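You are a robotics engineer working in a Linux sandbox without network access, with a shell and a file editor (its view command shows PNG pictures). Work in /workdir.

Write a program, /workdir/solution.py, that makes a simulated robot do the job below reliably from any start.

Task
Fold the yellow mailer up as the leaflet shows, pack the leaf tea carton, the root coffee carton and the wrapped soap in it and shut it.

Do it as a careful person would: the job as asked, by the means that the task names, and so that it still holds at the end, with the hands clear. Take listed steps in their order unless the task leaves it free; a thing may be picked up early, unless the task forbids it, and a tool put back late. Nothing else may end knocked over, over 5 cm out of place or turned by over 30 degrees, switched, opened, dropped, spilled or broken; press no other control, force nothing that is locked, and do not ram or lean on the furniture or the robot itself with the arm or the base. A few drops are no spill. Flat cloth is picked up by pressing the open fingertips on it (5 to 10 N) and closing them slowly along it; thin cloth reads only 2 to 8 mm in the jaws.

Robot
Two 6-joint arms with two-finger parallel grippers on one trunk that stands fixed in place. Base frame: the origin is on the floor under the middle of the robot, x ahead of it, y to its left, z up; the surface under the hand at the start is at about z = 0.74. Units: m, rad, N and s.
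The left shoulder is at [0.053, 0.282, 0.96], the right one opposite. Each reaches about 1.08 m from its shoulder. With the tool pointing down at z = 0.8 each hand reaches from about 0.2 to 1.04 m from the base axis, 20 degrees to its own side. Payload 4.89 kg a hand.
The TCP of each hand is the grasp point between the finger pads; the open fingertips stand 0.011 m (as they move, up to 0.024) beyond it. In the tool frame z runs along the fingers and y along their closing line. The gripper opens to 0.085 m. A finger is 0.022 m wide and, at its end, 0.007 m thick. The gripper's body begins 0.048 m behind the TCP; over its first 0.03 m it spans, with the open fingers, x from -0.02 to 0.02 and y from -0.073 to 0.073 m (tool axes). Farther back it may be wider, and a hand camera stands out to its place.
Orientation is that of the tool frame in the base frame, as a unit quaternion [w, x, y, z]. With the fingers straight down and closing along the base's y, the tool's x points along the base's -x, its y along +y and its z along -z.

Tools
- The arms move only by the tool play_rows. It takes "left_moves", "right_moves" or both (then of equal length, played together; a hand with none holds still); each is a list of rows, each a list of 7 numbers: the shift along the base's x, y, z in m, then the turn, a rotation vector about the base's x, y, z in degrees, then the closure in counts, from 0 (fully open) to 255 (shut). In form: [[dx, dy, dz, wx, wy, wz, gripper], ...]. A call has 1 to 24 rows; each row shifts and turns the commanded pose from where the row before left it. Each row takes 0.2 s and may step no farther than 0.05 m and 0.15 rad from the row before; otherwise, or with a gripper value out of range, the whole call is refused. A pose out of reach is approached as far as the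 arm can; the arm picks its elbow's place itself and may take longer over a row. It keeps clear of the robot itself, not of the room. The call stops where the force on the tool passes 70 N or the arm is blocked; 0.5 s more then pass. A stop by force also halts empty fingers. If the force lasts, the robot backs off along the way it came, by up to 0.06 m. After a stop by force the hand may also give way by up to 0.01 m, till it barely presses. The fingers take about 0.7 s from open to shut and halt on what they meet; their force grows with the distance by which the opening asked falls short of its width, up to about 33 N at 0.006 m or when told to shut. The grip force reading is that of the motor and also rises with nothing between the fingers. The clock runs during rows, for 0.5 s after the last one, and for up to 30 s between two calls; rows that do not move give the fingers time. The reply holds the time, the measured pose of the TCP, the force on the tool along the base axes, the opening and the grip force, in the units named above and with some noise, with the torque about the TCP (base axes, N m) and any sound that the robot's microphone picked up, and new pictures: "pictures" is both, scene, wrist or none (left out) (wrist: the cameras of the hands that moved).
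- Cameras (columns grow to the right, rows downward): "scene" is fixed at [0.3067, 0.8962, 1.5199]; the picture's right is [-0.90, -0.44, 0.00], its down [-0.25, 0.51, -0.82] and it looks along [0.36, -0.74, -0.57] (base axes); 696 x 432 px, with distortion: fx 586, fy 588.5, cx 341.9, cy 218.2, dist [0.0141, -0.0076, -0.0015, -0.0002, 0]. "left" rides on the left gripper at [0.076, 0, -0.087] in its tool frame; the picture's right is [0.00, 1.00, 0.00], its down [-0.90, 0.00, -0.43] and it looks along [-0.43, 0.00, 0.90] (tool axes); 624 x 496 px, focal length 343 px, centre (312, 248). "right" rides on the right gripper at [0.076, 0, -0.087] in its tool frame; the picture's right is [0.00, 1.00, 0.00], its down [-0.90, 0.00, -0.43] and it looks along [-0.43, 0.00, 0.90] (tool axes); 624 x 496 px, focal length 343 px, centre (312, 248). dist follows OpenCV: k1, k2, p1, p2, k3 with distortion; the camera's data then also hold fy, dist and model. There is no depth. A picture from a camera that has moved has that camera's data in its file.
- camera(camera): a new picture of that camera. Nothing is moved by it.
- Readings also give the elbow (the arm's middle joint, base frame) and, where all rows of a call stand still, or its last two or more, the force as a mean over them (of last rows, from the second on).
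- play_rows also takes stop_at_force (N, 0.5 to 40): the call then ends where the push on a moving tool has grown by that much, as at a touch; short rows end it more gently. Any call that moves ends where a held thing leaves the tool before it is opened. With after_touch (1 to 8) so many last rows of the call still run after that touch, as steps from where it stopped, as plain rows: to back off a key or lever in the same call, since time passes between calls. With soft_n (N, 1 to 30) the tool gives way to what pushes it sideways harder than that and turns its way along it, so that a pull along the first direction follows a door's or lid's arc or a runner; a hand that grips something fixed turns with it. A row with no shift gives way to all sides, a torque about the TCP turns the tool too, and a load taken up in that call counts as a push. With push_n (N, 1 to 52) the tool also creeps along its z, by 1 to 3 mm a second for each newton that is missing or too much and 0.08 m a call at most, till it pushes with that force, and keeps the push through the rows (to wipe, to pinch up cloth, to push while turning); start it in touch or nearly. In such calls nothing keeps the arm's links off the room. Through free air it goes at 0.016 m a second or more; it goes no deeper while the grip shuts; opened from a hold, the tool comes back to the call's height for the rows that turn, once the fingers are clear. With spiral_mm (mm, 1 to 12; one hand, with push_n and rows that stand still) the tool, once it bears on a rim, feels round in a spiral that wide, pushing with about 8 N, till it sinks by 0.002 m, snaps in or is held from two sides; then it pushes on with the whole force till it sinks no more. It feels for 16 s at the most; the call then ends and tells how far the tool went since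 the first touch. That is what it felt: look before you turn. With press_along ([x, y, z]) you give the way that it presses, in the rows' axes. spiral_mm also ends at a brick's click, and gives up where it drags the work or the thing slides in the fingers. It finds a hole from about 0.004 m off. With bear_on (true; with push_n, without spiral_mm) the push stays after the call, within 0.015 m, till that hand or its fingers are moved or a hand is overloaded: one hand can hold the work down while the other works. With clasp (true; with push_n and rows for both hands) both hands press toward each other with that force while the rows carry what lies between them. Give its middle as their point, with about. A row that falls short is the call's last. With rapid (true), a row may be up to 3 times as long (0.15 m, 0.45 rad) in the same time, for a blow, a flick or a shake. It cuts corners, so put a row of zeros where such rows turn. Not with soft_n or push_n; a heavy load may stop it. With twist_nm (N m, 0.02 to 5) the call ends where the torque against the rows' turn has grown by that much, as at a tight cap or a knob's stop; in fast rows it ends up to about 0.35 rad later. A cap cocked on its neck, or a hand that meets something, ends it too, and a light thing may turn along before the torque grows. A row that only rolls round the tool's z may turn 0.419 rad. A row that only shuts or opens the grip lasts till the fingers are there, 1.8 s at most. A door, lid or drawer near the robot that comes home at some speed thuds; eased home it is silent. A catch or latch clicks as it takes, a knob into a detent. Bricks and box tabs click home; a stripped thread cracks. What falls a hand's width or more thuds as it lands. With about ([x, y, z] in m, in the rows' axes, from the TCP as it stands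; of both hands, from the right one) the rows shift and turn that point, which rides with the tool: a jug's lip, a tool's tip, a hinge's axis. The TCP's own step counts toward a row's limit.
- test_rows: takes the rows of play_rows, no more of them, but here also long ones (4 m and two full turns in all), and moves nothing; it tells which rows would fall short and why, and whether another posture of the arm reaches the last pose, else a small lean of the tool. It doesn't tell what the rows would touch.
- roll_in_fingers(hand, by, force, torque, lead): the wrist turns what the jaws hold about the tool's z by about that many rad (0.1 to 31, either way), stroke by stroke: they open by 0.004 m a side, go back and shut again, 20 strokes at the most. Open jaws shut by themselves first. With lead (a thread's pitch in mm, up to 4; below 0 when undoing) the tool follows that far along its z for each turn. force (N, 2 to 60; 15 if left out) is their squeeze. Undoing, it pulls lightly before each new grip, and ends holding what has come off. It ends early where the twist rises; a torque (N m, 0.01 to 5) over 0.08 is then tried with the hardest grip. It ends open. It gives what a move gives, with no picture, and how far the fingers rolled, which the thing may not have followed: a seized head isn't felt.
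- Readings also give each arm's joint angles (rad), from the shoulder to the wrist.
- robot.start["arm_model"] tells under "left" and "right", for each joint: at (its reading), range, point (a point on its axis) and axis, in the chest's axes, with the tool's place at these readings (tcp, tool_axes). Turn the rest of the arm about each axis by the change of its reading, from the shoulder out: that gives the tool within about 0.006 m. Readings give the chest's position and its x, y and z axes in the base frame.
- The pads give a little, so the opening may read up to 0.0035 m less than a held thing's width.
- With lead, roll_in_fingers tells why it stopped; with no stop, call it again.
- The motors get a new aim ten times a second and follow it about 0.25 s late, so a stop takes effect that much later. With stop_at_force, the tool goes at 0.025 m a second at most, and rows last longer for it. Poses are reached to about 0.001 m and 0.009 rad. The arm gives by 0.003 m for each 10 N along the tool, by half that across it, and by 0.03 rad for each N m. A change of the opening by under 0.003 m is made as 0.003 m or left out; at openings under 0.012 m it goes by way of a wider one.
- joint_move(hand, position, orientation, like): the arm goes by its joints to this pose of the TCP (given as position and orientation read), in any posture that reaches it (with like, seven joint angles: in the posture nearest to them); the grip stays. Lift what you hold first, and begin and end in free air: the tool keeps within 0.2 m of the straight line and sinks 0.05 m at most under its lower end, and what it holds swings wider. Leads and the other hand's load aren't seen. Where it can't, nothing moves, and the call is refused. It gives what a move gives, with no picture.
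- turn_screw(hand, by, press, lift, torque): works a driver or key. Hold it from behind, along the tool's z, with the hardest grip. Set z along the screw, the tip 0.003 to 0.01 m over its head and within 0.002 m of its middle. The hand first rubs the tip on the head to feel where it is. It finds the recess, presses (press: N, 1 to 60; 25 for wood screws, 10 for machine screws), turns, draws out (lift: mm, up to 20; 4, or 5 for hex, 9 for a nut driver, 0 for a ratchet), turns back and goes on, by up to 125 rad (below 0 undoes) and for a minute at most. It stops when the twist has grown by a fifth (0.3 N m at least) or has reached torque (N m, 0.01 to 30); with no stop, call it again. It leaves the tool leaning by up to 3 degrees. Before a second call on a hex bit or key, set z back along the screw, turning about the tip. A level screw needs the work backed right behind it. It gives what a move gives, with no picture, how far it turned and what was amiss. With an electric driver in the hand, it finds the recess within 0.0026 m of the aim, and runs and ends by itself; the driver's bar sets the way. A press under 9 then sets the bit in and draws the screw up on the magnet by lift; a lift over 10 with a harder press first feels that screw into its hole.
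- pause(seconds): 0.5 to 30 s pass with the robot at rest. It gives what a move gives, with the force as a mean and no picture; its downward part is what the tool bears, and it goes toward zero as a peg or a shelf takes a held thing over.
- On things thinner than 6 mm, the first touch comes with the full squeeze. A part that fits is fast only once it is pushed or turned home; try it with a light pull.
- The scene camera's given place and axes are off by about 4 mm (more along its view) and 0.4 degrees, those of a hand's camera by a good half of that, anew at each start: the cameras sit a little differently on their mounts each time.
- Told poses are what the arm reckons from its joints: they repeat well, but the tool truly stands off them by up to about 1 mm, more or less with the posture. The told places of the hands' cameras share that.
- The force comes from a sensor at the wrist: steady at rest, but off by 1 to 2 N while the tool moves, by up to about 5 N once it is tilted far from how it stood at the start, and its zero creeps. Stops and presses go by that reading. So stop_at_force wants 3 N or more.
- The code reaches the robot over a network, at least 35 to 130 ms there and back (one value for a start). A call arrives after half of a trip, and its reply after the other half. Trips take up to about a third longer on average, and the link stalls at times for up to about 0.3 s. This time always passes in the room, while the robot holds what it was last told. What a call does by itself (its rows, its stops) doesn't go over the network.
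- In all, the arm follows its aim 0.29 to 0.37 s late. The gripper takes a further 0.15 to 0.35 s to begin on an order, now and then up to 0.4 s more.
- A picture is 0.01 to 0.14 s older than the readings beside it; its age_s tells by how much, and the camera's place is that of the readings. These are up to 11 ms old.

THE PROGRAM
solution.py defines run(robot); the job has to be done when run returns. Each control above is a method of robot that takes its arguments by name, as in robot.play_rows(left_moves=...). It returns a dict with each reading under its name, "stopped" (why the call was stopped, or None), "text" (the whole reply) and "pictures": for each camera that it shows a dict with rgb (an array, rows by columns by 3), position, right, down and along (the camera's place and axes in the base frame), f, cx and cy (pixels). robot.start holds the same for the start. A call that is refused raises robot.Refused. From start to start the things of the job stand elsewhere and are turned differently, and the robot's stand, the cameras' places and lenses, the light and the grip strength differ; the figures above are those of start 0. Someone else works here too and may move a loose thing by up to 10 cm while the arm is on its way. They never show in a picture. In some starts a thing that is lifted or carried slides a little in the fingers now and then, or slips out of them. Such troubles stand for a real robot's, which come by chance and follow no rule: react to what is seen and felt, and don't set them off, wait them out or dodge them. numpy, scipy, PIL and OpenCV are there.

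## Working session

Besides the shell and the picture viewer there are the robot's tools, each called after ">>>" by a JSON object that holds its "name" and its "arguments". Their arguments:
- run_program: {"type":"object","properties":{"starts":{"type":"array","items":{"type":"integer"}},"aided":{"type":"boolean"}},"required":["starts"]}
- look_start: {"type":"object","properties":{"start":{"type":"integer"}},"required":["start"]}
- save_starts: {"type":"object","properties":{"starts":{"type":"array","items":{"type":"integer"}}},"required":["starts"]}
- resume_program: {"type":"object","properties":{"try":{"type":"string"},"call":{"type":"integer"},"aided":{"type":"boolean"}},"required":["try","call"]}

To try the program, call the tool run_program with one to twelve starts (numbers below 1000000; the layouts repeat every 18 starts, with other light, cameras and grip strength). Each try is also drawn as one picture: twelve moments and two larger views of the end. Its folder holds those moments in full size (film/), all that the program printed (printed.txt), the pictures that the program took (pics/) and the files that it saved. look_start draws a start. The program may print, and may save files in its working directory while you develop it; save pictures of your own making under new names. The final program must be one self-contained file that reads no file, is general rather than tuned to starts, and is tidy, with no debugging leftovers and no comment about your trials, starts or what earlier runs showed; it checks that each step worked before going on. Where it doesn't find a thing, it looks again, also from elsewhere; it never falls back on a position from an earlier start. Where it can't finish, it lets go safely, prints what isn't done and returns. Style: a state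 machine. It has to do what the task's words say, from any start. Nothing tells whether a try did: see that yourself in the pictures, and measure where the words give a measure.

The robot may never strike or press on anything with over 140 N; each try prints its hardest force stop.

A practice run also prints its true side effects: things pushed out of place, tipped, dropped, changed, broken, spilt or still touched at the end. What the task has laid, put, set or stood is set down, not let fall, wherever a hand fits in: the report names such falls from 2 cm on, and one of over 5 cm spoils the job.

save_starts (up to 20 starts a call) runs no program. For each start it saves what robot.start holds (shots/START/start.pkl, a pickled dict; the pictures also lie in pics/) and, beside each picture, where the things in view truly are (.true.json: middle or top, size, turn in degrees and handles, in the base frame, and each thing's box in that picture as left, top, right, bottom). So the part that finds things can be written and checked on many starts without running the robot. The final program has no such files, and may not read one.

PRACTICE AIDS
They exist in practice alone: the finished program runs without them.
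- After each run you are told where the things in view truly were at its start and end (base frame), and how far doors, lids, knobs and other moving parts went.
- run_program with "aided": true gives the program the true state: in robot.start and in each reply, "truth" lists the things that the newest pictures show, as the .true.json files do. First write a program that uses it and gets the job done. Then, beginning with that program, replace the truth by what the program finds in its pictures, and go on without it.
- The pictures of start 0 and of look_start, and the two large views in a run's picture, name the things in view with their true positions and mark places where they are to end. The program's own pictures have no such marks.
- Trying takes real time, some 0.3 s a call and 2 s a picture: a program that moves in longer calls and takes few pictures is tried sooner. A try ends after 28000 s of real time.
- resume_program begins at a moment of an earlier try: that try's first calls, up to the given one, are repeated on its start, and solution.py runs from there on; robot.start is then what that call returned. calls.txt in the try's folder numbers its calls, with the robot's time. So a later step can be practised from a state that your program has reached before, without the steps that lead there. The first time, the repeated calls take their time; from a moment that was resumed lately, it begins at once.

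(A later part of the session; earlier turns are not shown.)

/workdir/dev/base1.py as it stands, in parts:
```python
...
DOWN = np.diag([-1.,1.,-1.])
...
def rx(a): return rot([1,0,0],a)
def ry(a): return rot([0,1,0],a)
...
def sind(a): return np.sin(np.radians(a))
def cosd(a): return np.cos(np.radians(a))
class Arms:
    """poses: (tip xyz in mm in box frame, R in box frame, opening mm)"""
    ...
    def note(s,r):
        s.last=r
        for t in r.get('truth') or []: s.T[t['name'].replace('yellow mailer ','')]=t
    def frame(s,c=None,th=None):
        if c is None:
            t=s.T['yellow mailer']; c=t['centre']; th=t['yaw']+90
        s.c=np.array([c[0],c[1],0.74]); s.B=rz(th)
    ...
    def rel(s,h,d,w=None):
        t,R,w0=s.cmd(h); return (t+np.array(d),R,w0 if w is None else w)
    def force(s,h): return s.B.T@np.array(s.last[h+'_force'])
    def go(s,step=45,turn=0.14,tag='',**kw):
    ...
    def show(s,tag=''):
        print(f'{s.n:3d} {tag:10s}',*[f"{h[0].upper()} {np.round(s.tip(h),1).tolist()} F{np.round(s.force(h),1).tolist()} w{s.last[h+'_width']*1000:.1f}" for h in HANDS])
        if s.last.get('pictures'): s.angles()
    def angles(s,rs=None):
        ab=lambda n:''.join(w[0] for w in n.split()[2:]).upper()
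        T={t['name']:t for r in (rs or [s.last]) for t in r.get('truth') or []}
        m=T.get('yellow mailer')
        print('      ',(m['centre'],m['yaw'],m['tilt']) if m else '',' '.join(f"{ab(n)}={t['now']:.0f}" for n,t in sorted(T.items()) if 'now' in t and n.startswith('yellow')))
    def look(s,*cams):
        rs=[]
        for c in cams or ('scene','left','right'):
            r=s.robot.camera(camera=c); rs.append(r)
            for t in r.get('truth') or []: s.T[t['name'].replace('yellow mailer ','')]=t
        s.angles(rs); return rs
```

>>> {"name": "run_program", "arguments": {"starts": [0], "aided": true}}

```text
start 0: the program ran to its end; ended at 28 s after 13 calls; force stops 0; side effects: gift box is still touched; picture: runs/005_start0/film.png
truly, at the start (base frame, m): yellow mailer middle [0.706, -0.007, 0.741], turned -101.0 degrees; leaf tea carton middle [0.751, 0.276, 0.75], turned 69.0 degrees; yellow mailer inside top [0.71, -0.007, 0.743], turned -101.0 degrees; root coffee carton middle [0.77, -0.295, 0.75], turned -79.0 degrees; wrapped soap middle [0.885, -0.233, 0.749], turned 38.0 degrees; yellow mailer right inner wall middle [0.667, -0.199, 0.741], turned to 0.0 degrees (shut 90.0, open 0.0); yellow mailer left inner wall middle [0.745, 0.186, 0.741], turned to 0.0 degrees (shut 90.0, open 0.0); yellow mailer left front ear middle [0.648, 0.126, 0.741], turned to -0.0 degrees (shut 90.0, open 0.0); yellow mailer left wall top middle [0.739, 0.153, 0.741], turned to 0.0 degrees (shut 90.0, open 0.0); yellow mailer right wall top middle [0.674, -0.166, 0.741], turned to 0.0 degrees (shut 90.0, open 0.0); crank knob middle [0.722, -0.475, 0.754], turned -90.0 degrees; yellow mailer left outer wall middle [0.732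, 0.12, 0.741], turned to -0.0 degrees (shut 90.0, open 0.0); yellow mailer right outer wall middle [0.68, -0.133, 0.741], turned to -0.0 degrees (shut 90.0, open 0.0); yellow mailer right front ear middle [0.601, -0.106, 0.741], turned to -0.0 degrees (shut 90.0, open 0.0); yellow mailer right back ear middle [0.764, -0.139, 0.741], turned to 0.0 degrees (shut 90.0, open 0.0); mill drawer middle [0.703, -0.555, 0.758], turned -90.0 degrees
truly, at the end (base frame, m): yellow mailer middle [0.709, -0.007, 0.741], turned -100.0 degrees; leaf tea carton middle [0.751, 0.276, 0.75], turned 69.0 degrees; yellow mailer inside top [0.713, -0.008, 0.743], turned -100.0 degrees; root coffee carton middle [0.77, -0.295, 0.75], turned -79.0 degrees; wrapped soap middle [0.885, -0.233, 0.749], turned 38.0 degrees; yellow mailer left outer wall middle [0.732, 0.12, 0.742], turned to 0.0 degrees (shut 90.0, open 0.0); yellow mailer left back ear middle [0.812, 0.095, 0.742], turned to 0.0 degrees (shut 90.0, open 0.0); yellow mailer front wall middle [0.626, 0.008, 0.742], turned to 0.3 degrees (shut 90.0, open 0.0); yellow mailer left wall top middle [0.738, 0.153, 0.742], turned to -0.0 degrees (shut 90.0, open 0.0); yellow mailer back wall middle [0.792, -0.022, 0.742], turned to 0.0 degrees (shut 90.0, open 0.0); yellow mailer right front ear middle [0.606, -0.109, 0.742], turned to 0.0 degrees (shut 90.0, open 0.0); yellow mailer left front ear middle [0.649, 0.125, 0.742], turned to 0.0 degrees (shut 90.0, open 0.0); yellow mailer left inner wall middle [0.744, 0.186, 0.742], turned to -0.0 degrees (shut 90.0, open 0.0); yellow mailer left lid wing middle [0.894, 0.07, 0.742], turned to 0.0 degrees (shut 90.0, open 0.0); yellow mailer lid middle [0.874, -0.038, 0.742], turned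 to -0.0 degrees (shut 90.0, open 0.0); yellow mailer right outer wall middle [0.686, -0.134, 0.741], turned to -0.0 degrees (shut 90.0, open 0.0)
truly, parts that move: yellow mailer right inner wall turns from 90 (shut) to 0 (open) degrees: 0 at the start, 0 to 0 on the way, 0 at the end; yellow mailer left inner wall turns from 90 (shut) to 0 (open) degrees: 0 at the start, 0 to 0 on the way, -0 at the end; yellow mailer left front ear turns from 90 (shut) to 0 (open) degrees: -0 at the start, -0 to -0 on the way, 0 at the end; yellow mailer left wall top turns from 90 (shut) to 0 (open) degrees: 0 at the start, 0 to 0 on the way, -0 at the end; yellow mailer right wall top turns from 90 (shut) to 0 (open) degrees: 0 at the start, 0 to 0 on the way, 0 at the end; yellow mailer left outer wall turns from 90 (shut) to 0 (open) degrees: -0 at the start, -0 to -0 on the way, 0 at the end; yellow mailer right outer wall turns from 90 (shut) to 0 (open) degrees: -0 at the start, -0 to -0 on the way, -0 at the end; yellow mailer right front ear turns from 90 (shut) to 0 (open) degrees: -0 at the start, -0 to -0 on the way, 0 at the end
  3 press      L [19.6, 60.1, 3.0] F[-6.4, 0.7, 19.9] w0.0 R [-131.7, -49.9, 0.8] F[0.2, -0.2, 0.6] w0.0
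  4 in         L [19.7, 60.2, 3.0] F[-6.1, 0.5, 20.0] w0.0 R [-125.9, -50.4, 0.4] F[-1.5, -0.0, -0.1] w0.0
  5 in         L [20.1, 60.6, 3.1] F[-4.8, 1.0, 19.4] w0.0 R [-124.7, -50.4, 0.9] F[-3.2, -1.5, 0.5] w0.0
  6 in         L [20.9, 60.6, 3.1] F[-2.7, 1.4, 18.4] w0.0 R [-122.8, -50.0, 0.9] F[-2.8, -0.9, 0.7] w0.0
  7 arc3       L [21.0, 60.7, 3.0] F[-2.5, 1.2, 18.6] w0.0 R [-121.7, -49.6, 3.6] F[-0.3, -0.2, -0.2] w0.0
       ([0.709, -0.007, 0.741], -100.0, 0) BW=0 FW=0 LBE=0 LFE=0 LIW=-0 LLW=0 LOW=0 LWT=-0 L=-0 RFE=0 ROW=0 RWT=0
  8 arc8       L [21.0, 60.7, 3.0] F[-2.4, 1.2, 18.9] w0.0 R [-121.6, -50.1, 8.7] F[0.5, -0.1, -0.5] w0.0
       ([0.709, -0.007, 0.741], -100.0, 0) BW=0 FW=0 LBE=0 LFE=0 LIW=-0 LLW=0 LOW=0 LWT=-0 L=-0 RFE=0 ROW=0 RWT=0
  9 arc20      L [21.0, 60.7, 3.0] F[-2.5, 1.1, 18.8] w0.0 R [-118.9, -50.1, 20.5] F[-0.0, -0.3, -0.3] w0.0
       ([0.709, -0.007, 0.741], -100.0, 0) BW=0 FW=0 LBE=0 LFE=0 LIW=-0 LLW=0 LOW=0 LWT=-0 L=-0 RFE=0 ROW=0 RWT=0
 10 90         L [21.0, 60.7, 3.0] F[-2.9, 1.2, 19.2] w0.0 R [-66.9, -49.5, 25.9] F[0.4, 0.2, 0.1] w0.0
       ([0.709, -0.007, 0.741], -100.0, 0) BW=0 FW=0 LBE=0 LFE=0 LIW=-0 LLW=0 LOW=0 LWT=-0 L=-0 RFE=0 ROW=0 RWT=0
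 11 rel        L [21.0, 60.7, 3.0] F[-1.7, 1.1, 18.4] w0.0 R [-135.3, -50.2, 25.8] F[0.4, -0.3, 0.2] w0.0
       ([0.709, -0.007, 0.741], -100.0, 0) BW=0 FW=0 LBE=0 LFE=0 LIW=-0 LLW=0 LOW=0 LWT=-0 L=-0 RFE=0 ROW=-0 RWT=0
       ([0.709, -0.007, 0.741], -100.0, 0) BW=0 FW=0 LBE=0 LFE=0 LIW=-0 LLW=0 LOW=0 LWT=-0 L=-0 RFE=0 ROW=-0 RWT=0
```

```bash
cd /workdir && cat dev/base1.py > solution.py; cat >> solution.py <<'EOF'
def run(robot):
    A=Arms(robot); A.frame([0.7064,-0.0066],-11.45)
    RL=rx(-35)@DOWN
    RR=DOWN
    A.go(left=([30,200,100],RL,0),right=([-20,-40,20],RR,0),tag=None)
    A.go(right=([-20,-40,5],RR,0),tag=None)
    for z in (3.5,2.5,1.5,0.5,-0.5): A.go(right=([-20,-40,z],RR,0),tag='card')
    A.go(right=[([-20,-40,20],RR,0),([100,-190,20],RR,0),([100,-190,3],RR,0)],tag=None)
    for z in (0.5,-0.5,-1.5,-2.5,-3.5): A.go(right=([100,-190,z],RR,0),tag='table')
    A.go(right=[([100,-190,20],RR,0),([-135,-25,20],RR,0)],tag=None)
    A.go(left=([35,-15,10],RL,0),right=([-135,-25,10],RR,0),tag=None)
    A.go(left=([35,-15,-6],RL,0),right=([-131,-25,-1],RR,0),step=3,tag='press')
    for x in (-125,-123.5,-122,-120):
        A.go(right=([x,-25,-1],RR,0),tag='in')
    def arc(a,r=55): return ([-54-r*cosd(a)-11,-25,-1+r*sind(a)],RR,0)
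    A.go(right=[arc(a) for a in range(1,4,1)],tag='arc3',pictures='wrist')
    A.go(right=[arc(a) for a in range(4,9,1)],tag='arc8',pictures='wrist')
    A.go(right=[arc(a) for a in range(10,22,2)],tag='arc20',pictures='wrist')
EOF
```

```text
(no output)
```

>>> {"name": "run_program", "arguments": {"starts": [0], "aided": true}}

```text
start 0: the program ran to its end; ended at 29 s after 23 calls; force stops 0; side effects: gift box is still touched; gift box front is still touched; picture: runs/006_start0/film.png
truly, at the start (base frame, m): yellow mailer middle [0.706, -0.007, 0.741], turned -101.0 degrees; leaf tea carton middle [0.751, 0.276, 0.75], turned 69.0 degrees; yellow mailer inside top [0.71, -0.007, 0.743], turned -101.0 degrees; root coffee carton middle [0.77, -0.295, 0.75], turned -79.0 degrees; wrapped soap middle [0.885, -0.233, 0.749], turned 38.0 degrees; yellow mailer right inner wall middle [0.667, -0.199, 0.741], turned to 0.0 degrees (shut 90.0, open 0.0); yellow mailer left inner wall middle [0.745, 0.186, 0.741], turned to 0.0 degrees (shut 90.0, open 0.0); yellow mailer left front ear middle [0.648, 0.126, 0.741], turned to -0.0 degrees (shut 90.0, open 0.0); yellow mailer left wall top middle [0.739, 0.153, 0.741], turned to 0.0 degrees (shut 90.0, open 0.0); yellow mailer right wall top middle [0.674, -0.166, 0.741], turned to 0.0 degrees (shut 90.0, open 0.0); crank knob middle [0.722, -0.475, 0.754], turned -90.0 degrees; yellow mailer left outer wall middle [0.732, 0.12, 0.741], turned to -0.0 degrees (shut 90.0, open 0.0); yellow mailer right outer wall middle [0.68, -0.133, 0.741], turned to -0.0 degrees (shut 90.0, open 0.0); yellow mailer right front ear middle [0.601, -0.106, 0.741], turned to -0.0 degrees (shut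 90.0, open 0.0); yellow mailer right back ear middle [0.764, -0.139, 0.741], turned to 0.0 degrees (shut 90.0, open 0.0); mill drawer middle [0.703, -0.555, 0.758], turned -90.0 degrees
truly, at the end (base frame, m): yellow mailer middle [0.71, -0.007, 0.742], turned -101.0 degrees; leaf tea carton middle [0.751, 0.276, 0.75], turned 69.0 degrees; yellow mailer inside top [0.714, -0.008, 0.744], turned -101.0 degrees; root coffee carton middle [0.77, -0.295, 0.75], turned -79.0 degrees; wrapped soap middle [0.885, -0.233, 0.749], turned 38.0 degrees; yellow mailer back wall middle [0.793, -0.023, 0.741], turned to 0.9 degrees (shut 90.0, open 0.0); yellow mailer front wall middle [0.629, 0.009, 0.751], turned to 14.3 degrees (shut 90.0, open 0.0); yellow mailer right front ear middle [0.607, -0.108, 0.751], turned to 0.0 degrees (shut 90.0, open 0.0); yellow mailer left back ear middle [0.815, 0.093, 0.742], turned to 0.0 degrees (shut 90.0, open 0.0); yellow mailer left outer wall middle [0.735, 0.12, 0.742], turned to 0.0 degrees (shut 90.0, open 0.0); yellow mailer lid middle [0.874, -0.039, 0.742], turned to -0.0 degrees (shut 90.0, open 0.0); yellow mailer right outer wall middle [0.685, -0.134, 0.742], turned to 0.0 degrees (shut 90.0, open 0.0); yellow mailer left front ear middle [0.653, 0.125, 0.751], turned to 0.0 degrees (shut 90.0, open 0.0); yellow mailer left wall top middle [0.742, 0.153, 0.742], turned to -0.0 degrees (shut 90.0, open 0.0); yellow mailer right wall top middle [0.679, -0.167, 0.742], turned to -0.0 degrees (shut 90.0, open 0.0); yellow mailer left lid wing middle [0.896, 0.068, 0.742], turned to 0.0 degrees (shut 90.0, open 0.0)
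truly, parts that move: yellow mailer right inner wall turns from 90 (shut) to 0 (open) degrees: 0 at the start, 0 to 0 on the way, 0 at the end; yellow mailer left inner wall turns from 90 (shut) to 0 (open) degrees: 0 at the start, 0 to 0 on the way, 0 at the end; yellow mailer left front ear turns from 90 (shut) to 0 (open) degrees: -0 at the start, -0 to -0 on the way, 0 at the end; yellow mailer left wall top turns from 90 (shut) to 0 (open) degrees: 0 at the start, 0 to 0 on the way, -0 at the end; yellow mailer right wall top turns from 90 (shut) to 0 (open) degrees: 0 at the start, 0 to 0 on the way, -0 at the end; yellow mailer left outer wall turns from 90 (shut) to 0 (open) degrees: -0 at the start, -0 to -0 on the way, 0 at the end; yellow mailer right outer wall turns from 90 (shut) to 0 (open) degrees: -0 at the start, -0 to -0 on the way, 0 at the end; yellow mailer right front ear turns from 90 (shut) to 0 (open) degrees: -0 at the start, -0 to -0 on the way, 0 at the end
  3 card       L [30.1, 200.0, 99.9] F[0.7, 0.1, -0.7] w0.0 R [-19.9, -39.8, 3.9] F[0.6, -0.4, 0.0] w0.0
  4 card       L [30.1, 200.0, 99.9] F[0.5, 0.1, -0.7] w0.0 R [-19.9, -39.6, 2.9] F[0.6, 0.0, 0.2] w0.0
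  5 card       L [30.1, 200.0, 100.0] F[0.5, 0.1, -0.9] w0.0 R [-19.8, -39.6, 2.7] F[0.4, -0.4, 2.5] w0.0
  6 card       L [30.0, 200.0, 100.1] F[0.3, 0.1, -0.7] w0.0 R [-19.8, -39.6, 2.6] F[-0.5, -0.9, 5.4] w0.0
  7 card       L [30.0, 200.0, 100.1] F[0.5, 0.1, -0.8] w0.0 R [-19.8, -39.6, 2.6] F[-1.1, -1.3, 7.4] w0.0
  9 table      L [30.3, 200.3, 100.1] F[-0.3, 0.1, -0.9] w0.0 R [100.3, -190.1, 0.9] F[0.4, -0.0, 0.3] w0.0
 10 table      L [30.3, 200.2, 100.1] F[-0.3, 0.1, -1.1] w0.0 R [100.1, -190.2, 0.1] F[0.4, -0.4, 0.4] w0.0
 11 table      L [30.2, 200.2, 100.1] F[-0.4, 0.2, -1.0] w0.0 R [100.2, -190.2, -0.3] F[-0.0, -0.4, 2.7] w0.0
 12 table      L [30.2, 200.3, 100.2] F[-0.2, 0.3, -1.1] w0.0 R [100.2, -190.2, -0.3] F[-0.8, -0.7, 4.8] w0.0
 13 table      L [30.1, 200.3, 100.2] F[-0.3, 0.3, -1.0] w0.0 R [100.2, -190.2, -0.3] F[-1.0, -1.1, 6.8] w0.0
 16 press      L [35.0, -13.8, 3.9] F[-6.9, -0.3, 20.2] w0.0 R [-130.5, -24.8, -0.7] F[0.3, -0.0, 0.8] w0.0
 17 in         L [35.1, -13.8, 3.9] F[-6.0, -0.2, 19.8] w0.0 R [-125.9, -24.6, -0.9] F[-2.5, 0.1, 0.8] w0.0
 18 in         L [35.8, -13.1, 3.9] F[-4.3, 0.5, 19.5] w0.0 R [-125.1, -24.7, -0.3] F[-2.9, -1.0, 0.2] w0.0
 19 in         L [36.7, -12.8, 3.9] F[-1.4, 1.8, 19.0] w0.0 R [-124.1, -24.5, -0.8] F[-6.6, -1.1, 1.7] w0.0
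 20 in         L [37.2, -12.4, 3.9] F[1.4, 1.7, 18.2] w0.0 R [-122.7, -24.4, -0.9] F[-9.1, -1.0, 1.2] w0.0
 21 arc3       L [37.7, -12.3, 3.9] F[1.9, 2.2, 18.5] w0.0 R [-122.0, -24.6, 1.2] F[-6.6, 0.6, -0.6] w0.0
       ([0.71, -0.007, 0.741], -101.0, 0) BW=0 FW=2 LBE=0 LFE=0 LLW=0 LOW=0 LWT=-0 L=-0 RBE=0 RFE=0 ROW=0 RWT=-0
 22 arc8       L [37.6, -12.3, 3.9] F[2.0, 2.2, 18.5] w0.0 R [-121.7, -24.6, 5.5] F[-7.2, -2.8, -1.6] w0.0
       ([0.71, -0.007, 0.741], -101.0, 0) BW=0 FW=6 LBE=0 LFE=0 LLW=0 LOW=0 LWT=-0 L=-0 RBE=0 RFE=0 ROW=0 RWT=-0
 23 arc20      L [37.6, -12.6, 4.2] F[2.6, 1.8, 19.2] w0.0 R [-119.8, -24.6, 16.9] F[-8.1, -0.6, -3.1] w0.0
       ([0.71, -0.007, 0.742], -101.0, 1) BW=1 FW=14 LBE=0 LFE=0 LLW=0 LOW=0 LWT=-0 L=-0 RBE=0 RFE=0 ROW=0 RWT=-0
```

```bash
cd /workdir && cat dev/base1.py > solution.py; cat >> solution.py <<'EOF'
def run(robot):
    A=Arms(robot); A.frame([0.7100,-0.0073],-11.45)
    RR=DOWN
    def st(a,h=25):
        return ([-54-h*cosd(a)/sind(a)-1.5/sind(a)-11,-25,h+1.5],RR,0)
    A.go(right=st(30,20),step=3,tag='30',pictures='wrist')
    A.go(right=st(60,30),step=3,tag='60',pictures='wrist')
    A.go(right=st(90,30),step=3,tag='90',pictures='wrist')
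    A.go(right=st(75,30),step=3,tag='75',pictures='wrist')
    A.go(right=st(25,15),step=5,tag='rel',pictures='wrist')
    A.note(robot.pause(seconds=15)); A.look('right')
    A.go(right=st(90,30),step=5,tag='90',pictures='wrist')
    A.note(robot.pause(seconds=15)); A.show('held')
    A.go(right=st(25,15),step=5,tag='rel',pictures='both')
EOF
```

```text
(no output)
```

>>> {"name": "resume_program", "arguments": {"try": "runs/006_start0", "call": 23, "aided": true}}

```text
start 0: the program ran to its end; ended at 74 s after 10 calls; force stops 0; side effects: gift box is still touched; picture: runs/007_start0/film.png
truly, at the start (base frame, m): yellow mailer middle [0.706, -0.007, 0.741], turned -101.0 degrees; leaf tea carton middle [0.751, 0.276, 0.75], turned 69.0 degrees; yellow mailer inside top [0.71, -0.007, 0.743], turned -101.0 degrees; root coffee carton middle [0.77, -0.295, 0.75], turned -79.0 degrees; wrapped soap middle [0.885, -0.233, 0.749], turned 38.0 degrees; yellow mailer right inner wall middle [0.667, -0.199, 0.741], turned to 0.0 degrees (shut 90.0, open 0.0); yellow mailer left inner wall middle [0.745, 0.186, 0.741], turned to 0.0 degrees (shut 90.0, open 0.0); yellow mailer left front ear middle [0.648, 0.126, 0.741], turned to -0.0 degrees (shut 90.0, open 0.0); yellow mailer left wall top middle [0.739, 0.153, 0.741], turned to 0.0 degrees (shut 90.0, open 0.0); yellow mailer right wall top middle [0.674, -0.166, 0.741], turned to 0.0 degrees (shut 90.0, open 0.0); crank knob middle [0.722, -0.475, 0.754], turned -90.0 degrees; yellow mailer left outer wall middle [0.732, 0.12, 0.741], turned to -0.0 degrees (shut 90.0, open 0.0); yellow mailer right outer wall middle [0.68, -0.133, 0.741], turned to -0.0 degrees (shut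 90.0, open 0.0); yellow mailer right front ear middle [0.601, -0.106, 0.741], turned to -0.0 degrees (shut 90.0, open 0.0); yellow mailer right back ear middle [0.764, -0.139, 0.741], turned to 0.0 degrees (shut 90.0, open 0.0); mill drawer middle [0.703, -0.555, 0.758], turned -90.0 degrees
truly, at the end (base frame, m): yellow mailer middle [0.715, -0.008, 0.741], turned -100.0 degrees; leaf tea carton middle [0.751, 0.276, 0.75], turned 69.0 degrees; yellow mailer inside top [0.719, -0.009, 0.743], turned -100.0 degrees; root coffee carton middle [0.77, -0.295, 0.75], turned -79.0 degrees; wrapped soap middle [0.885, -0.233, 0.749], turned 38.0 degrees; yellow mailer front wall middle [0.632, 0.007, 0.742], turned to 1.6 degrees (shut 90.0, open 0.0); yellow mailer back wall middle [0.799, -0.024, 0.742], turned to 0.0 degrees (shut 90.0, open 0.0); yellow mailer right front ear middle [0.612, -0.11, 0.742], turned to 0.0 degrees (shut 90.0, open 0.0); yellow mailer left back ear middle [0.819, 0.094, 0.742], turned to 0.1 degrees (shut 90.0, open 0.0); yellow mailer left outer wall middle [0.739, 0.119, 0.742], turned to 0.1 degrees (shut 90.0, open 0.0); yellow mailer right outer wall middle [0.692, -0.135, 0.742], turned to 0.0 degrees (shut 90.0, open 0.0); yellow mailer lid middle [0.88, -0.039, 0.742], turned to -0.0 degrees (shut 90.0, open 0.0); yellow mailer left front ear middle [0.655, 0.124, 0.742], turned to 0.0 degrees (shut 90.0, open 0.0); yellow mailer left wall top middle [0.745, 0.152, 0.742], turned to -0.0 degrees (shut 90.0, open 0.0); yellow mailer right wall top middle [0.686, -0.168, 0.742], turned to 0.0 degrees (shut 90.0, open 0.0); yellow mailer left lid wing middle [0.9, 0.069, 0.742], turned to 0.0 degrees (shut 90.0, open 0.0)
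truly, parts that move: yellow mailer right inner wall turns from 90 (shut) to 0 (open) degrees: 0 at the start, 0 to 0 on the way, 0 at the end; yellow mailer left inner wall turns from 90 (shut) to 0 (open) degrees: 0 at the start, 0 to 0 on the way, 0 at the end; yellow mailer left front ear turns from 90 (shut) to 0 (open) degrees: -0 at the start, -0 to -0 on the way, 0 at the end; yellow mailer left wall top turns from 90 (shut) to 0 (open) degrees: 0 at the start, 0 to 0 on the way, -0 at the end; yellow mailer right wall top turns from 90 (shut) to 0 (open) degrees: 0 at the start, 0 to 0 on the way, 0 at the end; yellow mailer left outer wall turns from 90 (shut) to 0 (open) degrees: -0 at the start, -0 to 0.1 on the way, 0.1 at the end; yellow mailer right outer wall turns from 90 (shut) to 0 (open) degrees: -0 at the start, -0 to -0 on the way, 0 at the end; yellow mailer right front ear turns from 90 (shut) to 0 (open) degrees: -0 at the start, -0 to -0 on the way, 0 at the end
  1 30         L [35.2, -11.8, 3.9] F[4.8, 3.0, 17.4] w0.0 R [-98.9, -24.6, 22.9] F[0.3, -0.6, -0.1] w0.0
       ([0.716, -0.008, 0.741], -100.0, 0) BW=0 FW=2 LBE=0 LFE=0 LLW=0 LOW=0 LWT=-0 L=-0 RBE=0 RFE=0 ROW=0 RWT=0
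  2 60         L [35.2, -11.8, 3.9] F[4.6, 3.2, 17.8] w0.0 R [-80.4, -24.5, 33.2] F[0.2, 0.1, -0.2] w0.0
       ([0.716, -0.008, 0.741], -100.0, 0) BW=0 FW=2 LBE=0 LFE=0 LLW=0 LOW=0 LWT=-0 L=-0 RBE=0 RFE=0 ROW=0 RWT=0
  3 90         L [35.2, -11.8, 3.9] F[4.4, 2.9, 17.6] w0.0 R [-62.3, -24.5, 33.2] F[0.3, -0.3, 0.2] w0.0
       ([0.716, -0.008, 0.741], -100.0, 0) BW=0 FW=2 LBE=0 LFE=0 LLW=0 LOW=0 LWT=-0 L=-0 RBE=0 RFE=0 ROW=0 RWT=0
  4 75         L [35.2, -11.8, 3.9] F[4.5, 3.1, 17.6] w0.0 R [-70.9, -25.4, 32.5] F[1.1, -0.1, 0.2] w0.0
       ([0.716, -0.008, 0.741], -100.0, 0) BW=0 FW=2 LBE=0 LFE=0 LLW=0 LOW=0 LWT=-0 L=-0 RBE=0 RFE=0 ROW=0 RWT=0
  5 rel        L [35.1, -11.8, 3.9] F[4.6, 2.8, 17.2] w0.0 R [-96.9, -25.0, 18.0] F[0.7, -0.7, 0.3] w0.0
       ([0.716, -0.008, 0.741], -100.0, 0) BW=0 FW=2 LBE=0 LFE=0 LLW=0 LOW=0 LWT=-0 L=-0 RBE=0 RFE=0 ROW=0 RWT=0
       ([0.715, -0.008, 0.741], -100.0, 0) BW=0 FW=2 LBE=0 LFE=0 LLW=0 LOW=0 LWT=-0 L=-0 RBE=0 RFE=0 ROW=0 RWT=0
  6 90         L [34.9, -11.9, 3.9] F[3.1, 2.7, 18.4] w0.0 R [-62.7, -24.4, 33.5] F[0.2, 0.1, 0.4] w0.0
       ([0.715, -0.008, 0.741], -100.0, 0) BW=0 FW=2 LBE=0 LFE=0 LLW=0 LOW=0 LWT=-0 L=-0 RBE=0 RFE=0 ROW=0 RWT=0
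  6 held       L [34.8, -12.1, 3.9] F[3.2, 2.6, 17.8] w0.0 R [-62.3, -24.5, 33.6] F[0.2, 0.0, 0.0] w0.0
  7 rel        L [34.7, -12.1, 3.9] F[3.4, 2.4, 17.5] w0.0 R [-96.4, -25.0, 18.5] F[1.0, -0.3, 0.4] w0.0
       ([0.715, -0.008, 0.741], -100.0, 0) BW=0 FW=2 LBE=0 LFE=0 LLW=0 LOW=0 LWT=-0 L=-0 RFE=0 ROW=0 RWT=0
```

```bash
cd /workdir
cat dev/base1.py > solution.py; cat >> solution.py <<'EOF'
def run(robot):
    A=Arms(robot); A.frame([0.7064,-0.0066],-11.45)
    RL=rx(-40)@DOWN
    RR=rx(10)@DOWN
    A.go(left=([-15,0,60],RL,0),right=([-135,-25,60],RR,0),tag=None)
    A.go(left=([-15,0,12],RL,0),right=([-135,-25,10],RR,0),tag=None)
    A.go(left=([-15,0,-8],RL,0),right=([-131,-25,-12],RR,0),step=4,tag='press')
    A.go(right=([-121,-25,-12],RR,0),step=3,tag='in')
    def arc(a,r=56): return ([-54-r*cosd(a)-11,-25,-12+r*sind(a)],RR,0)
    def st(a,h=25):
        return ([-52-h*cosd(a)/sind(a)-1.5/sind(a)-11,-25,h+1.5],RR,0)
    def tq(): print('      T',np.round(A.B.T@A.last['right_torque'],2))
    A.go(right=[arc(a) for a in range(2,12,2)],tag='arc10',pictures='wrist')
    A.go(right=[arc(a) for a in range(12,22,2)],tag='arc20',pictures='wrist')
    A.go(right=[arc(a) for a in range(24,42,4)],tag='arc40',pictures='wrist')
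    A.go(right=[arc(a) for a in range(44,62,4)],tag='arc60',pictures='wrist')
    A.go(right=([-130,-25,30],RR,0),step=10,tag='rel',pictures='wrist')
    A.go(right=[st(45,30),st(90,45)],step=6,tag='90',pictures='wrist')
    A.note(robot.pause(seconds=10)); A.show('held')
    A.go(right=st(80,45),step=3,tag='80',pictures='wrist')
    A.go(right=([-130,-25,30],RR,0),step=10,tag='rel',pictures='wrist')
    A.note(robot.pause(seconds=15)); A.look('right')
    A.go(left=[A.rel('left',[0,0,20]),([25,0,12],RL,0),([25,0,-8],RL,0)],step=6,tag='press')
    A.go(right=[st(90,45),([-38,-25,40],ry(20)@RR,0)],step=6,tag='125',pictures='wrist')
    A.go(right=([-130,-25,30],RR,0),step=10,tag='rel',pictures='both')
EOF
```

```text
(no output)
```

>>> {"name": "run_program", "arguments": {"starts": [0], "aided": true}}

```text
start 0: the program ran to its end; ended at 60 s after 18 calls; force stops 0; side effects: gift box is still touched; picture: runs/008_start0/film.png
truly, at the start (base frame, m): yellow mailer middle [0.706, -0.007, 0.741], turned -101.0 degrees; leaf tea carton middle [0.751, 0.276, 0.75], turned 69.0 degrees; yellow mailer inside top [0.71, -0.007, 0.743], turned -101.0 degrees; root coffee carton middle [0.77, -0.295, 0.75], turned -79.0 degrees; wrapped soap middle [0.885, -0.233, 0.749], turned 38.0 degrees; yellow mailer right inner wall middle [0.667, -0.199, 0.741], turned to 0.0 degrees (shut 90.0, open 0.0); yellow mailer left inner wall middle [0.745, 0.186, 0.741], turned to 0.0 degrees (shut 90.0, open 0.0); yellow mailer left front ear middle [0.648, 0.126, 0.741], turned to -0.0 degrees (shut 90.0, open 0.0); yellow mailer left wall top middle [0.739, 0.153, 0.741], turned to 0.0 degrees (shut 90.0, open 0.0); yellow mailer right wall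 top middle [0.674, -0.166, 0.741], turned to 0.0 degrees (shut 90.0, open 0.0); crank knob middle [0.722, -0.475, 0.754], turned -90.0 degrees; yellow mailer left outer wall middle [0.732, 0.12, 0.741], turned to -0.0 degrees (shut 90.0, open 0.0); yellow mailer right outer wall middle [0.68, -0.133, 0.741], turned to -0.0 degrees (shut 90.0, open 0.0); yellow mailer right front ear middle [0.601, -0.106, 0.741], turned to -0.0 degrees (shut 90.0, open 0.0); yellow mailer right back ear middle [0.764, -0.139, 0.741], turned to 0.0 degrees (shut 90.0, open 0.0); mill drawer middle [0.703, -0.555, 0.758], turned -90.0 degrees
truly, at the end (base frame, m): yellow mailer middle [0.709, -0.007, 0.741], turned -101.0 degrees; leaf tea carton middle [0.751, 0.276, 0.75], turned 69.0 degrees; yellow mailer inside top [0.713, -0.008, 0.743], turned -101.0 degrees; root coffee carton middle [0.77, -0.295, 0.75], turned -79.0 degrees; wrapped soap middle [0.885, -0.233, 0.749], turned 38.0 degrees; yellow mailer back wall middle [0.792, -0.023, 0.741], turned to 0.0 degrees (shut 90.0, open 0.0); yellow mailer front wall middle [0.629, 0.008, 0.755], turned to 25.5 degrees (shut 90.0, open 0.0); yellow mailer right front ear middle [0.608, -0.109, 0.754], turned to 0.0 degrees (shut 90.0, open 0.0); yellow mailer left outer wall middle [0.733, 0.12, 0.742], turned to 0.1 degrees (shut 90.0, open 0.0); yellow mailer left back ear middle [0.813, 0.094, 0.742], turned to 0.0 degrees (shut 90.0, open 0.0); yellow mailer left front ear middle [0.652, 0.125, 0.754], turned to 0.0 degrees (shut 90.0, open 0.0); yellow mailer lid middle [0.873, -0.038, 0.741], turned to -0.0 degrees (shut 90.0, open 0.0); yellow mailer right outer wall middle [0.685, -0.134, 0.742], turned to 0.1 degrees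 (shut 90.0, open 0.0); yellow mailer left wall top middle [0.739, 0.153, 0.742], turned to 0.0 degrees (shut 90.0, open 0.0); yellow mailer left lid wing middle [0.894, 0.069, 0.742], turned to 0.0 degrees (shut 90.0, open 0.0); yellow mailer right wall top middle [0.679, -0.167, 0.742], turned to -0.0 degrees (shut 90.0, open 0.0)
truly, parts that move: yellow mailer right inner wall turns from 90 (shut) to 0 (open) degrees: 0 at the start, 0 to 0 on the way, 0 at the end; yellow mailer left inner wall turns from 90 (shut) to 0 (open) degrees: 0 at the start, 0 to 0 on the way, -0 at the end; yellow mailer left front ear turns from 90 (shut) to 0 (open) degrees: -0 at the start, -0 to -0 on the way, 0 at the end; yellow mailer left wall top turns from 90 (shut) to 0 (open) degrees: 0 at the start, 0 to 0 on the way, 0 at the end; yellow mailer right wall top turns from 90 (shut) to 0 (open) degrees: 0 at the start, 0 to 0 on the way, -0 at the end; yellow mailer left outer wall turns from 90 (shut) to 0 (open) degrees: -0 at the start, -0 to 0.1 on the way, 0.1 at the end; yellow mailer right outer wall turns from 90 (shut) to 0 (open) degrees: -0 at the start, -0 to 0.1 on the way, 0.1 at the end; yellow mailer right front ear turns from 90 (shut) to 0 (open) degrees: -0 at the start, -0 to -0 on the way, 0 at the end
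1.3, 5.0] F[-3.8, 1.9, 27.7] w0.0 R [-123.0, -25.0, -4.4] F[-7.0, -1.0, -1.9] w0.0
       ([0.709, -0.006, 0.741], -101.0, 0) BW=0 FW=7 LBE=0 LFE=0 LIW=-0 LOW=0 LWT=-0 L=-0 RBE=0 RFE=0 ROW=0 RWT=-0
  6 arc20      L [-13.1, 1.6, 4.9] F[-3.1, 2.0, 27.6] w0.0 R [-120.8, -24.9, 4.7] F[-7.3, -1.0, -3.5] w0.0
       ([0.709, -0.006, 0.741], -101.0, 0) BW=0 FW=16 LBE=0 LFE=0 LIW=-0 LOW=0 LWT=0 L=-0 RBE=0 RFE=0 ROW=0 RWT=-0
  7 arc40      L [-12.4, 1.7, 4.8] F[-0.4, 2.3, 27.0] w0.0 R [-111.5, -25.0, 23.7] F[-9.9, -2.6, 0.9] w0.0
       ([0.71, -0.006, 0.741], -101.0, 0) BW=0 FW=35 LBE=0 LFE=0 LIW=0 LOW=0 LWT=0 L=-0 RBE=0 RFE=0 ROW=0 RWT=-0
  8 arc60      L [-12.4, 1.7, 4.8] F[-0.7, 2.4, 27.0] w0.0 R [-95.5, -24.1, 37.8] F[-7.0, -1.8, 3.3] w0.0
       ([0.71, -0.006, 0.741], -101.0, 0) BW=0 FW=57 LBE=0 LFE=0 LIW=0 LOW=0 LWT=0 L=-0 RBE=0 RFE=0 ROW=0 RWT=-0
  9 rel        L [-12.4, 1.7, 4.8] F[-1.1, 2.2, 27.4] w0.0 R [-130.8, -24.6, 29.8] F[0.9, 0.3, -0.3] w0.0
       ([0.71, -0.006, 0.741], -101.0, 0) BW=0 FW=26 LBE=0 LFE=0 LIW=0 LOW=0 LWT=0 L=-0 RBE=0 RFE=0 ROW=0 RWT=-0
 10 90         L [-12.4, 1.7, 4.8] F[-1.2, 2.3, 27.8] w0.0 R [-64.8, -24.9, 46.4] F[0.1, -0.5, -0.7] w0.0
       ([0.71, -0.006, 0.741], -101.0, 0) BW=0 FW=26 LBE=0 LFE=0 LIW=0 LOW=0 LWT=0 L=-0 RBE=0 RFE=0 ROW=0 RWT=-0
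 10 held       L [-12.4, 1.6, 4.8] F[-1.2, 2.2, 27.6] w0.0 R [-64.9, -24.9, 46.4] F[0.2, -0.6, -0.4] w0.0
 11 80         L [-12.4, 1.6, 4.8] F[-0.9, 2.2, 27.3] w0.0 R [-73.0, -25.3, 46.0] F[0.6, -0.4, -0.4] w0.0
       ([0.71, -0.006, 0.741], -101.0, 0) BW=0 FW=26 LBE=0 LFE=0 LIW=-0 LOW=0 LWT=0 L=-0 RBE=0 RFE=0 ROW=0 RWT=-0
 12 rel        L [-12.4, 1.6, 4.8] F[-1.0, 2.1, 27.8] w0.0 R [-130.3, -25.0, 29.2] F[0.4, -0.5, -0.3] w0.0
       ([0.71, -0.006, 0.741], -101.0, 0) BW=0 FW=26 LBE=0 LFE=0 LIW=-0 LOW=0 LWT=0 L=-0 RBE=0 RFE=0 ROW=0 RWT=-0
       ([0.71, -0.006, 0.741], -101.0, 0) BW=0 FW=26 LBE=0 LFE=0 LIW=-0 LOW=0 LWT=0 L=-0 RBE=0 RFE=0 ROW=0 RWT=-0
 13 press      L [25.2, 0.2, 4.9] F[-8.6, -0.3, 26.2] w0.0 R [-130.3, -25.1, 29.2] F[0.9, -0.5, -0.3] w0.0
 14 125        L [25.1, 0.2, 4.9] F[-8.6, -0.4, 25.8] w0.0 R [-39.0, -25.3, 40.2] F[-0.4, -0.3, -0.1] w0.0
       ([0.709, -0.007, 0.741], -101.0, 0) BW=0 FW=26 LBE=0 LFE=0 LLW=0 LOW=0 LWT=0 L=-0 RBE=0 RFE=0 ROW=0 RWT=-0
 15 rel        L [25.2, 0.2, 4.9] F[-7.8, -0.5, 25.4] w0.0 R [-130.0, -25.5, 29.3] F[0.5, 0.0, -0.5] w0.0
       ([0.709, -0.007, 0.741], -101.0, 0) BW=0 FW=26 LBE=0 LFE=0 LLW=0 LOW=0 LWT=0 L=-0 RFE=0 ROW=0 RWT=-0
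```

```bash
cd /workdir && sed -i 's/if .now. in t and n.startswith(.yellow.)))/if abs(t.get("now",0))>0.6 and n.startswith("yellow")))/' dev/base1.py && cat dev/base1.py > solution.py; cat >> solution.py <<'EOF'
def run(robot):
    A=Arms(robot); A.frame([0.7064,-0.0066],-11.45)
    RL=rx(-40)@DOWN
    RR=rx(10)@DOWN
    def st(a,h=25):
        return ([-51-h*cosd(a)/sind(a)-1.5/sind(a)-11,-25,h+1.5],RR,0)
    out=([-125,-25,12],RR,0)
    A.go(right=[out,st(26,14),st(45,28),st(70,40),st(90,42)],step=6,tag='90',pictures='wrist')
    A.note(robot.pause(seconds=10)); A.show('held')
    A.go(right=st(80,42),step=3,tag='80',pictures='wrist')
    A.go(right=([-120,-25,25],RR,0),step=10,tag='rel',pictures='wrist')
    A.note(robot.pause(seconds=15)); A.look('right')
    A.go(left=[A.rel('left',[0,0,25]),A.rel('left',[45,0,25]),A.rel('left',[45,0,0])],step=6,tag=None)
    A.go(right=[st(50,30),st(70,40),st(90,42),([-36,-25,35],ry(20)@RR,0)],step=6,tag='125',pictures='wrist')
    A.go(right=([-100,-25,35],RR,0),step=10,tag='rel',pictures='wrist')
    A.go(right=[st(90,42),([-36,-25,35],ry(20)@RR,0),([-28,-25,44],ry(-15)@RR,0),([-20,-25,25],ry(-15)@RR,0)],step=6,tag='150',pictures='wrist')
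    A.go(right=[([-40,-25,70],RR,0),([-100,-25,70],RR,0)],step=10,tag='rel',pictures='both')
EOF
```

```text
(no output)
```

>>> {"name": "resume_program", "arguments": {"try": "runs/008_start0", "call": 9, "aided": true}}

```text
start 0: the program ran to its end; ended at 68 s after 11 calls; force stops 0; side effects: gift box is still touched; picture: runs/009_start0/film.png
truly, at the start (base frame, m): yellow mailer middle [0.706, -0.007, 0.741], turned -101.0 degrees; leaf tea carton middle [0.751, 0.276, 0.75], turned 69.0 degrees; yellow mailer inside top [0.71, -0.007, 0.743], turned -101.0 degrees; root coffee carton middle [0.77, -0.295, 0.75], turned -79.0 degrees; wrapped soap middle [0.885, -0.233, 0.749], turned 38.0 degrees; yellow mailer right inner wall middle [0.667, -0.199, 0.741], turned to 0.0 degrees (shut 90.0, open 0.0); yellow mailer left inner wall middle [0.745, 0.186, 0.741], turned to 0.0 degrees (shut 90.0, open 0.0); yellow mailer left front ear middle [0.648, 0.126, 0.741], turned to -0.0 degrees (shut 90.0, open 0.0); yellow mailer left wall top middle [0.739, 0.153, 0.741], turned to 0.0 degrees (shut 90.0, open 0.0); yellow mailer right wall top middle [0.674, -0.166, 0.741], turned to 0.0 degrees (shut 90.0, open 0.0); crank knob middle [0.722, -0.475, 0.754], turned -90.0 degrees; yellow mailer left outer wall middle [0.732, 0.12, 0.741], turned to -0.0 degrees (shut 90.0, open 0.0); yellow mailer right outer wall middle [0.68, -0.133, 0.741], turned to -0.0 degrees (shut 90.0, open 0.0); yellow mailer right front ear middle [0.601, -0.106, 0.741], turned to -0.0 degrees (shut 90.0, open 0.0); yellow mailer right back ear middle [0.764, -0.139, 0.741], turned to 0.0 degrees (shut 90.0, open 0.0); mill drawer middle [0.703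, -0.555, 0.758], turned -90.0 degrees
truly, at the end (base frame, m): yellow mailer middle [0.713, -0.007, 0.741], turned -99.0 degrees; leaf tea carton middle [0.751, 0.276, 0.75], turned 69.0 degrees; yellow mailer inside top [0.717, -0.008, 0.743], turned -99.0 degrees; root coffee carton middle [0.77, -0.295, 0.75], turned -79.0 degrees; wrapped soap middle [0.885, -0.233, 0.749], turned 38.0 degrees; yellow mailer back wall middle [0.797, -0.02, 0.742], turned to 0.0 degrees (shut 90.0, open 0.0); yellow mailer front wall middle [0.651, 0.002, 0.77], turned to 72.9 degrees (shut 90.0, open 0.0); yellow mailer left outer wall middle [0.732, 0.12, 0.742], turned to 0.0 degrees (shut 90.0, open 0.0); yellow mailer left back ear middle [0.813, 0.098, 0.742], turned to 0.1 degrees (shut 90.0, open 0.0); yellow mailer right front ear middle [0.633, -0.116, 0.769], turned to -0.9 degrees (shut 90.0, open 0.0); yellow mailer left front ear middle [0.668, 0.119, 0.769], turned to -0.9 degrees (shut 90.0, open 0.0); yellow mailer lid middle [0.878, -0.032, 0.742], turned to -0.0 degrees (shut 90.0, open 0.0); yellow mailer right outer wall middle [0.694, -0.135, 0.742], turned to 0.0 degrees (shut 90.0, open 0.0); yellow mailer left wall top middle [0.737, 0.154, 0.742], turned to 0.0 degrees (shut 90.0, open 0.0); yellow mailer left lid wing middle [0.895, 0.076, 0.742], turned to 0.0 degrees (shut 90.0, open 0.0); yellow mailer right wall top middle [0.689, -0.169, 0.742], turned to -0.0 degrees (shut 90.0, open 0.0)
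truly, parts that move: yellow mailer right inner wall turns from 90 (shut) to 0 (open) degrees: 0 at the start, 0 to 0 on the way, 0 at the end; yellow mailer left inner wall turns from 90 (shut) to 0 (open) degrees: 0 at the start, 0 to 0 on the way, -0 at the end; yellow mailer left front ear turns from 90 (shut) to 0 (open) degrees: -0 at the start, -8.7 to -0 on the way, -0.9 at the end; yellow mailer left wall top turns from 90 (shut) to 0 (open) degrees: 0 at the start, 0 to 0 on the way, 0 at the end; yellow mailer right wall top turns from 90 (shut) to 0 (open) degrees: 0 at the start, 0 to 0 on the way, -0 at the end; yellow mailer left outer wall turns from 90 (shut) to 0 (open) degrees: -0 at the start, -0 to 0.2 on the way, 0 at the end; yellow mailer right outer wall turns from 90 (shut) to 0 (open) degrees: -0 at the start, -0 to 0.1 on the way, 0 at the end; yellow mailer right front ear turns from 90 (shut) to 0 (open) degrees: -0 at the start, -8.7 to -0 on the way, -0.9 at the end
  1 90         L [-9.6, 2.9, 4.9] F[7.5, 4.0, 25.8] w0.0 R [-63.7, -24.6, 43.8] F[-3.1, 0.5, 1.1] w0.0
       ([0.715, -0.006, 0.741], -99.0, 0) FW=83
  1 held       L [-9.8, 2.8, 4.9] F[7.3, 3.6, 25.6] w0.0 R [-63.6, -24.7, 43.6] F[-2.8, 0.2, 1.0] w0.0
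  2 80         L [-9.7, 2.7, 4.9] F[7.2, 3.7, 25.8] w0.0 R [-70.7, -24.9, 43.3] F[-0.8, -0.3, 0.0] w0.0
       ([0.715, -0.006, 0.741], -99.0, 0) FW=77
  3 rel        L [-9.8, 2.7, 4.9] F[6.9, 3.7, 25.6] w0.0 R [-119.4, -25.3, 25.0] F[0.6, -0.1, -0.2] w0.0
       ([0.715, -0.006, 0.741], -99.0, 0) FW=48
       ([0.715, -0.006, 0.741], -99.0, 0) FW=48
  5 125        L [30.6, 0.6, 5.0] F[-5.8, -0.2, 24.9] w0.0 R [-36.3, -24.2, 36.7] F[-3.9, 0.3, 3.1] w0.0
       ([0.712, -0.007, 0.741], -99.0, 0) FW=126
  6 rel        L [30.5, 0.5, 5.0] F[-5.5, 0.0, 24.4] w0.0 R [-99.4, -25.4, 35.2] F[0.9, -0.1, 0.0] w0.0
       ([0.712, -0.007, 0.741], -99.0, 0) FW=62
  7 150        L [31.0, 0.7, 5.0] F[-3.8, 0.2, 24.4] w0.0 R [-18.9, -24.0, 31.3] F[-1.1, 0.1, 11.3] w0.0
       ([0.713, -0.007, 0.741], -99.0, 0) FW=140 LFE=-9 RFE=-9
  8 rel        L [31.1, 0.7, 5.0] F[-3.9, 0.0, 24.3] w0.0 R [-99.3, -25.1, 70.0] F[0.9, -0.1, -0.7] w0.0
       ([0.713, -0.007, 0.741], -99.0, 0) FW=73 LFE=-1 RFE=-1
```

```bash
cd /workdir
cat dev/base1.py > solution.py; cat >> solution.py <<'EOF'
def run(robot):
    A=Arms(robot); A.frame([0.7064,-0.0066],-11.45)
    RR=rx(10)@DOWN
    def st(a,h=25):
        return ([-51-h*cosd(a)/sind(a)-1.5/sind(a)-11,-25,h+1.5],RR,0)
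    for hold in (0,0,5,10,30,30):
        A.go(right=[st(70,40),st(90,42),([-36,-25,35],ry(20)@RR,0)],step=10,tag=None)
        if hold: A.note(robot.pause(seconds=hold))
        A.show(f'held{hold}'); A.look('right')
        A.go(right=([-100,-25,35],RR,0),step=20,tag=None,pictures='wrist'); A.angles()
    A.note(robot.pause(seconds=30)); A.look('right')
EOF
```

```text
(no output)
```

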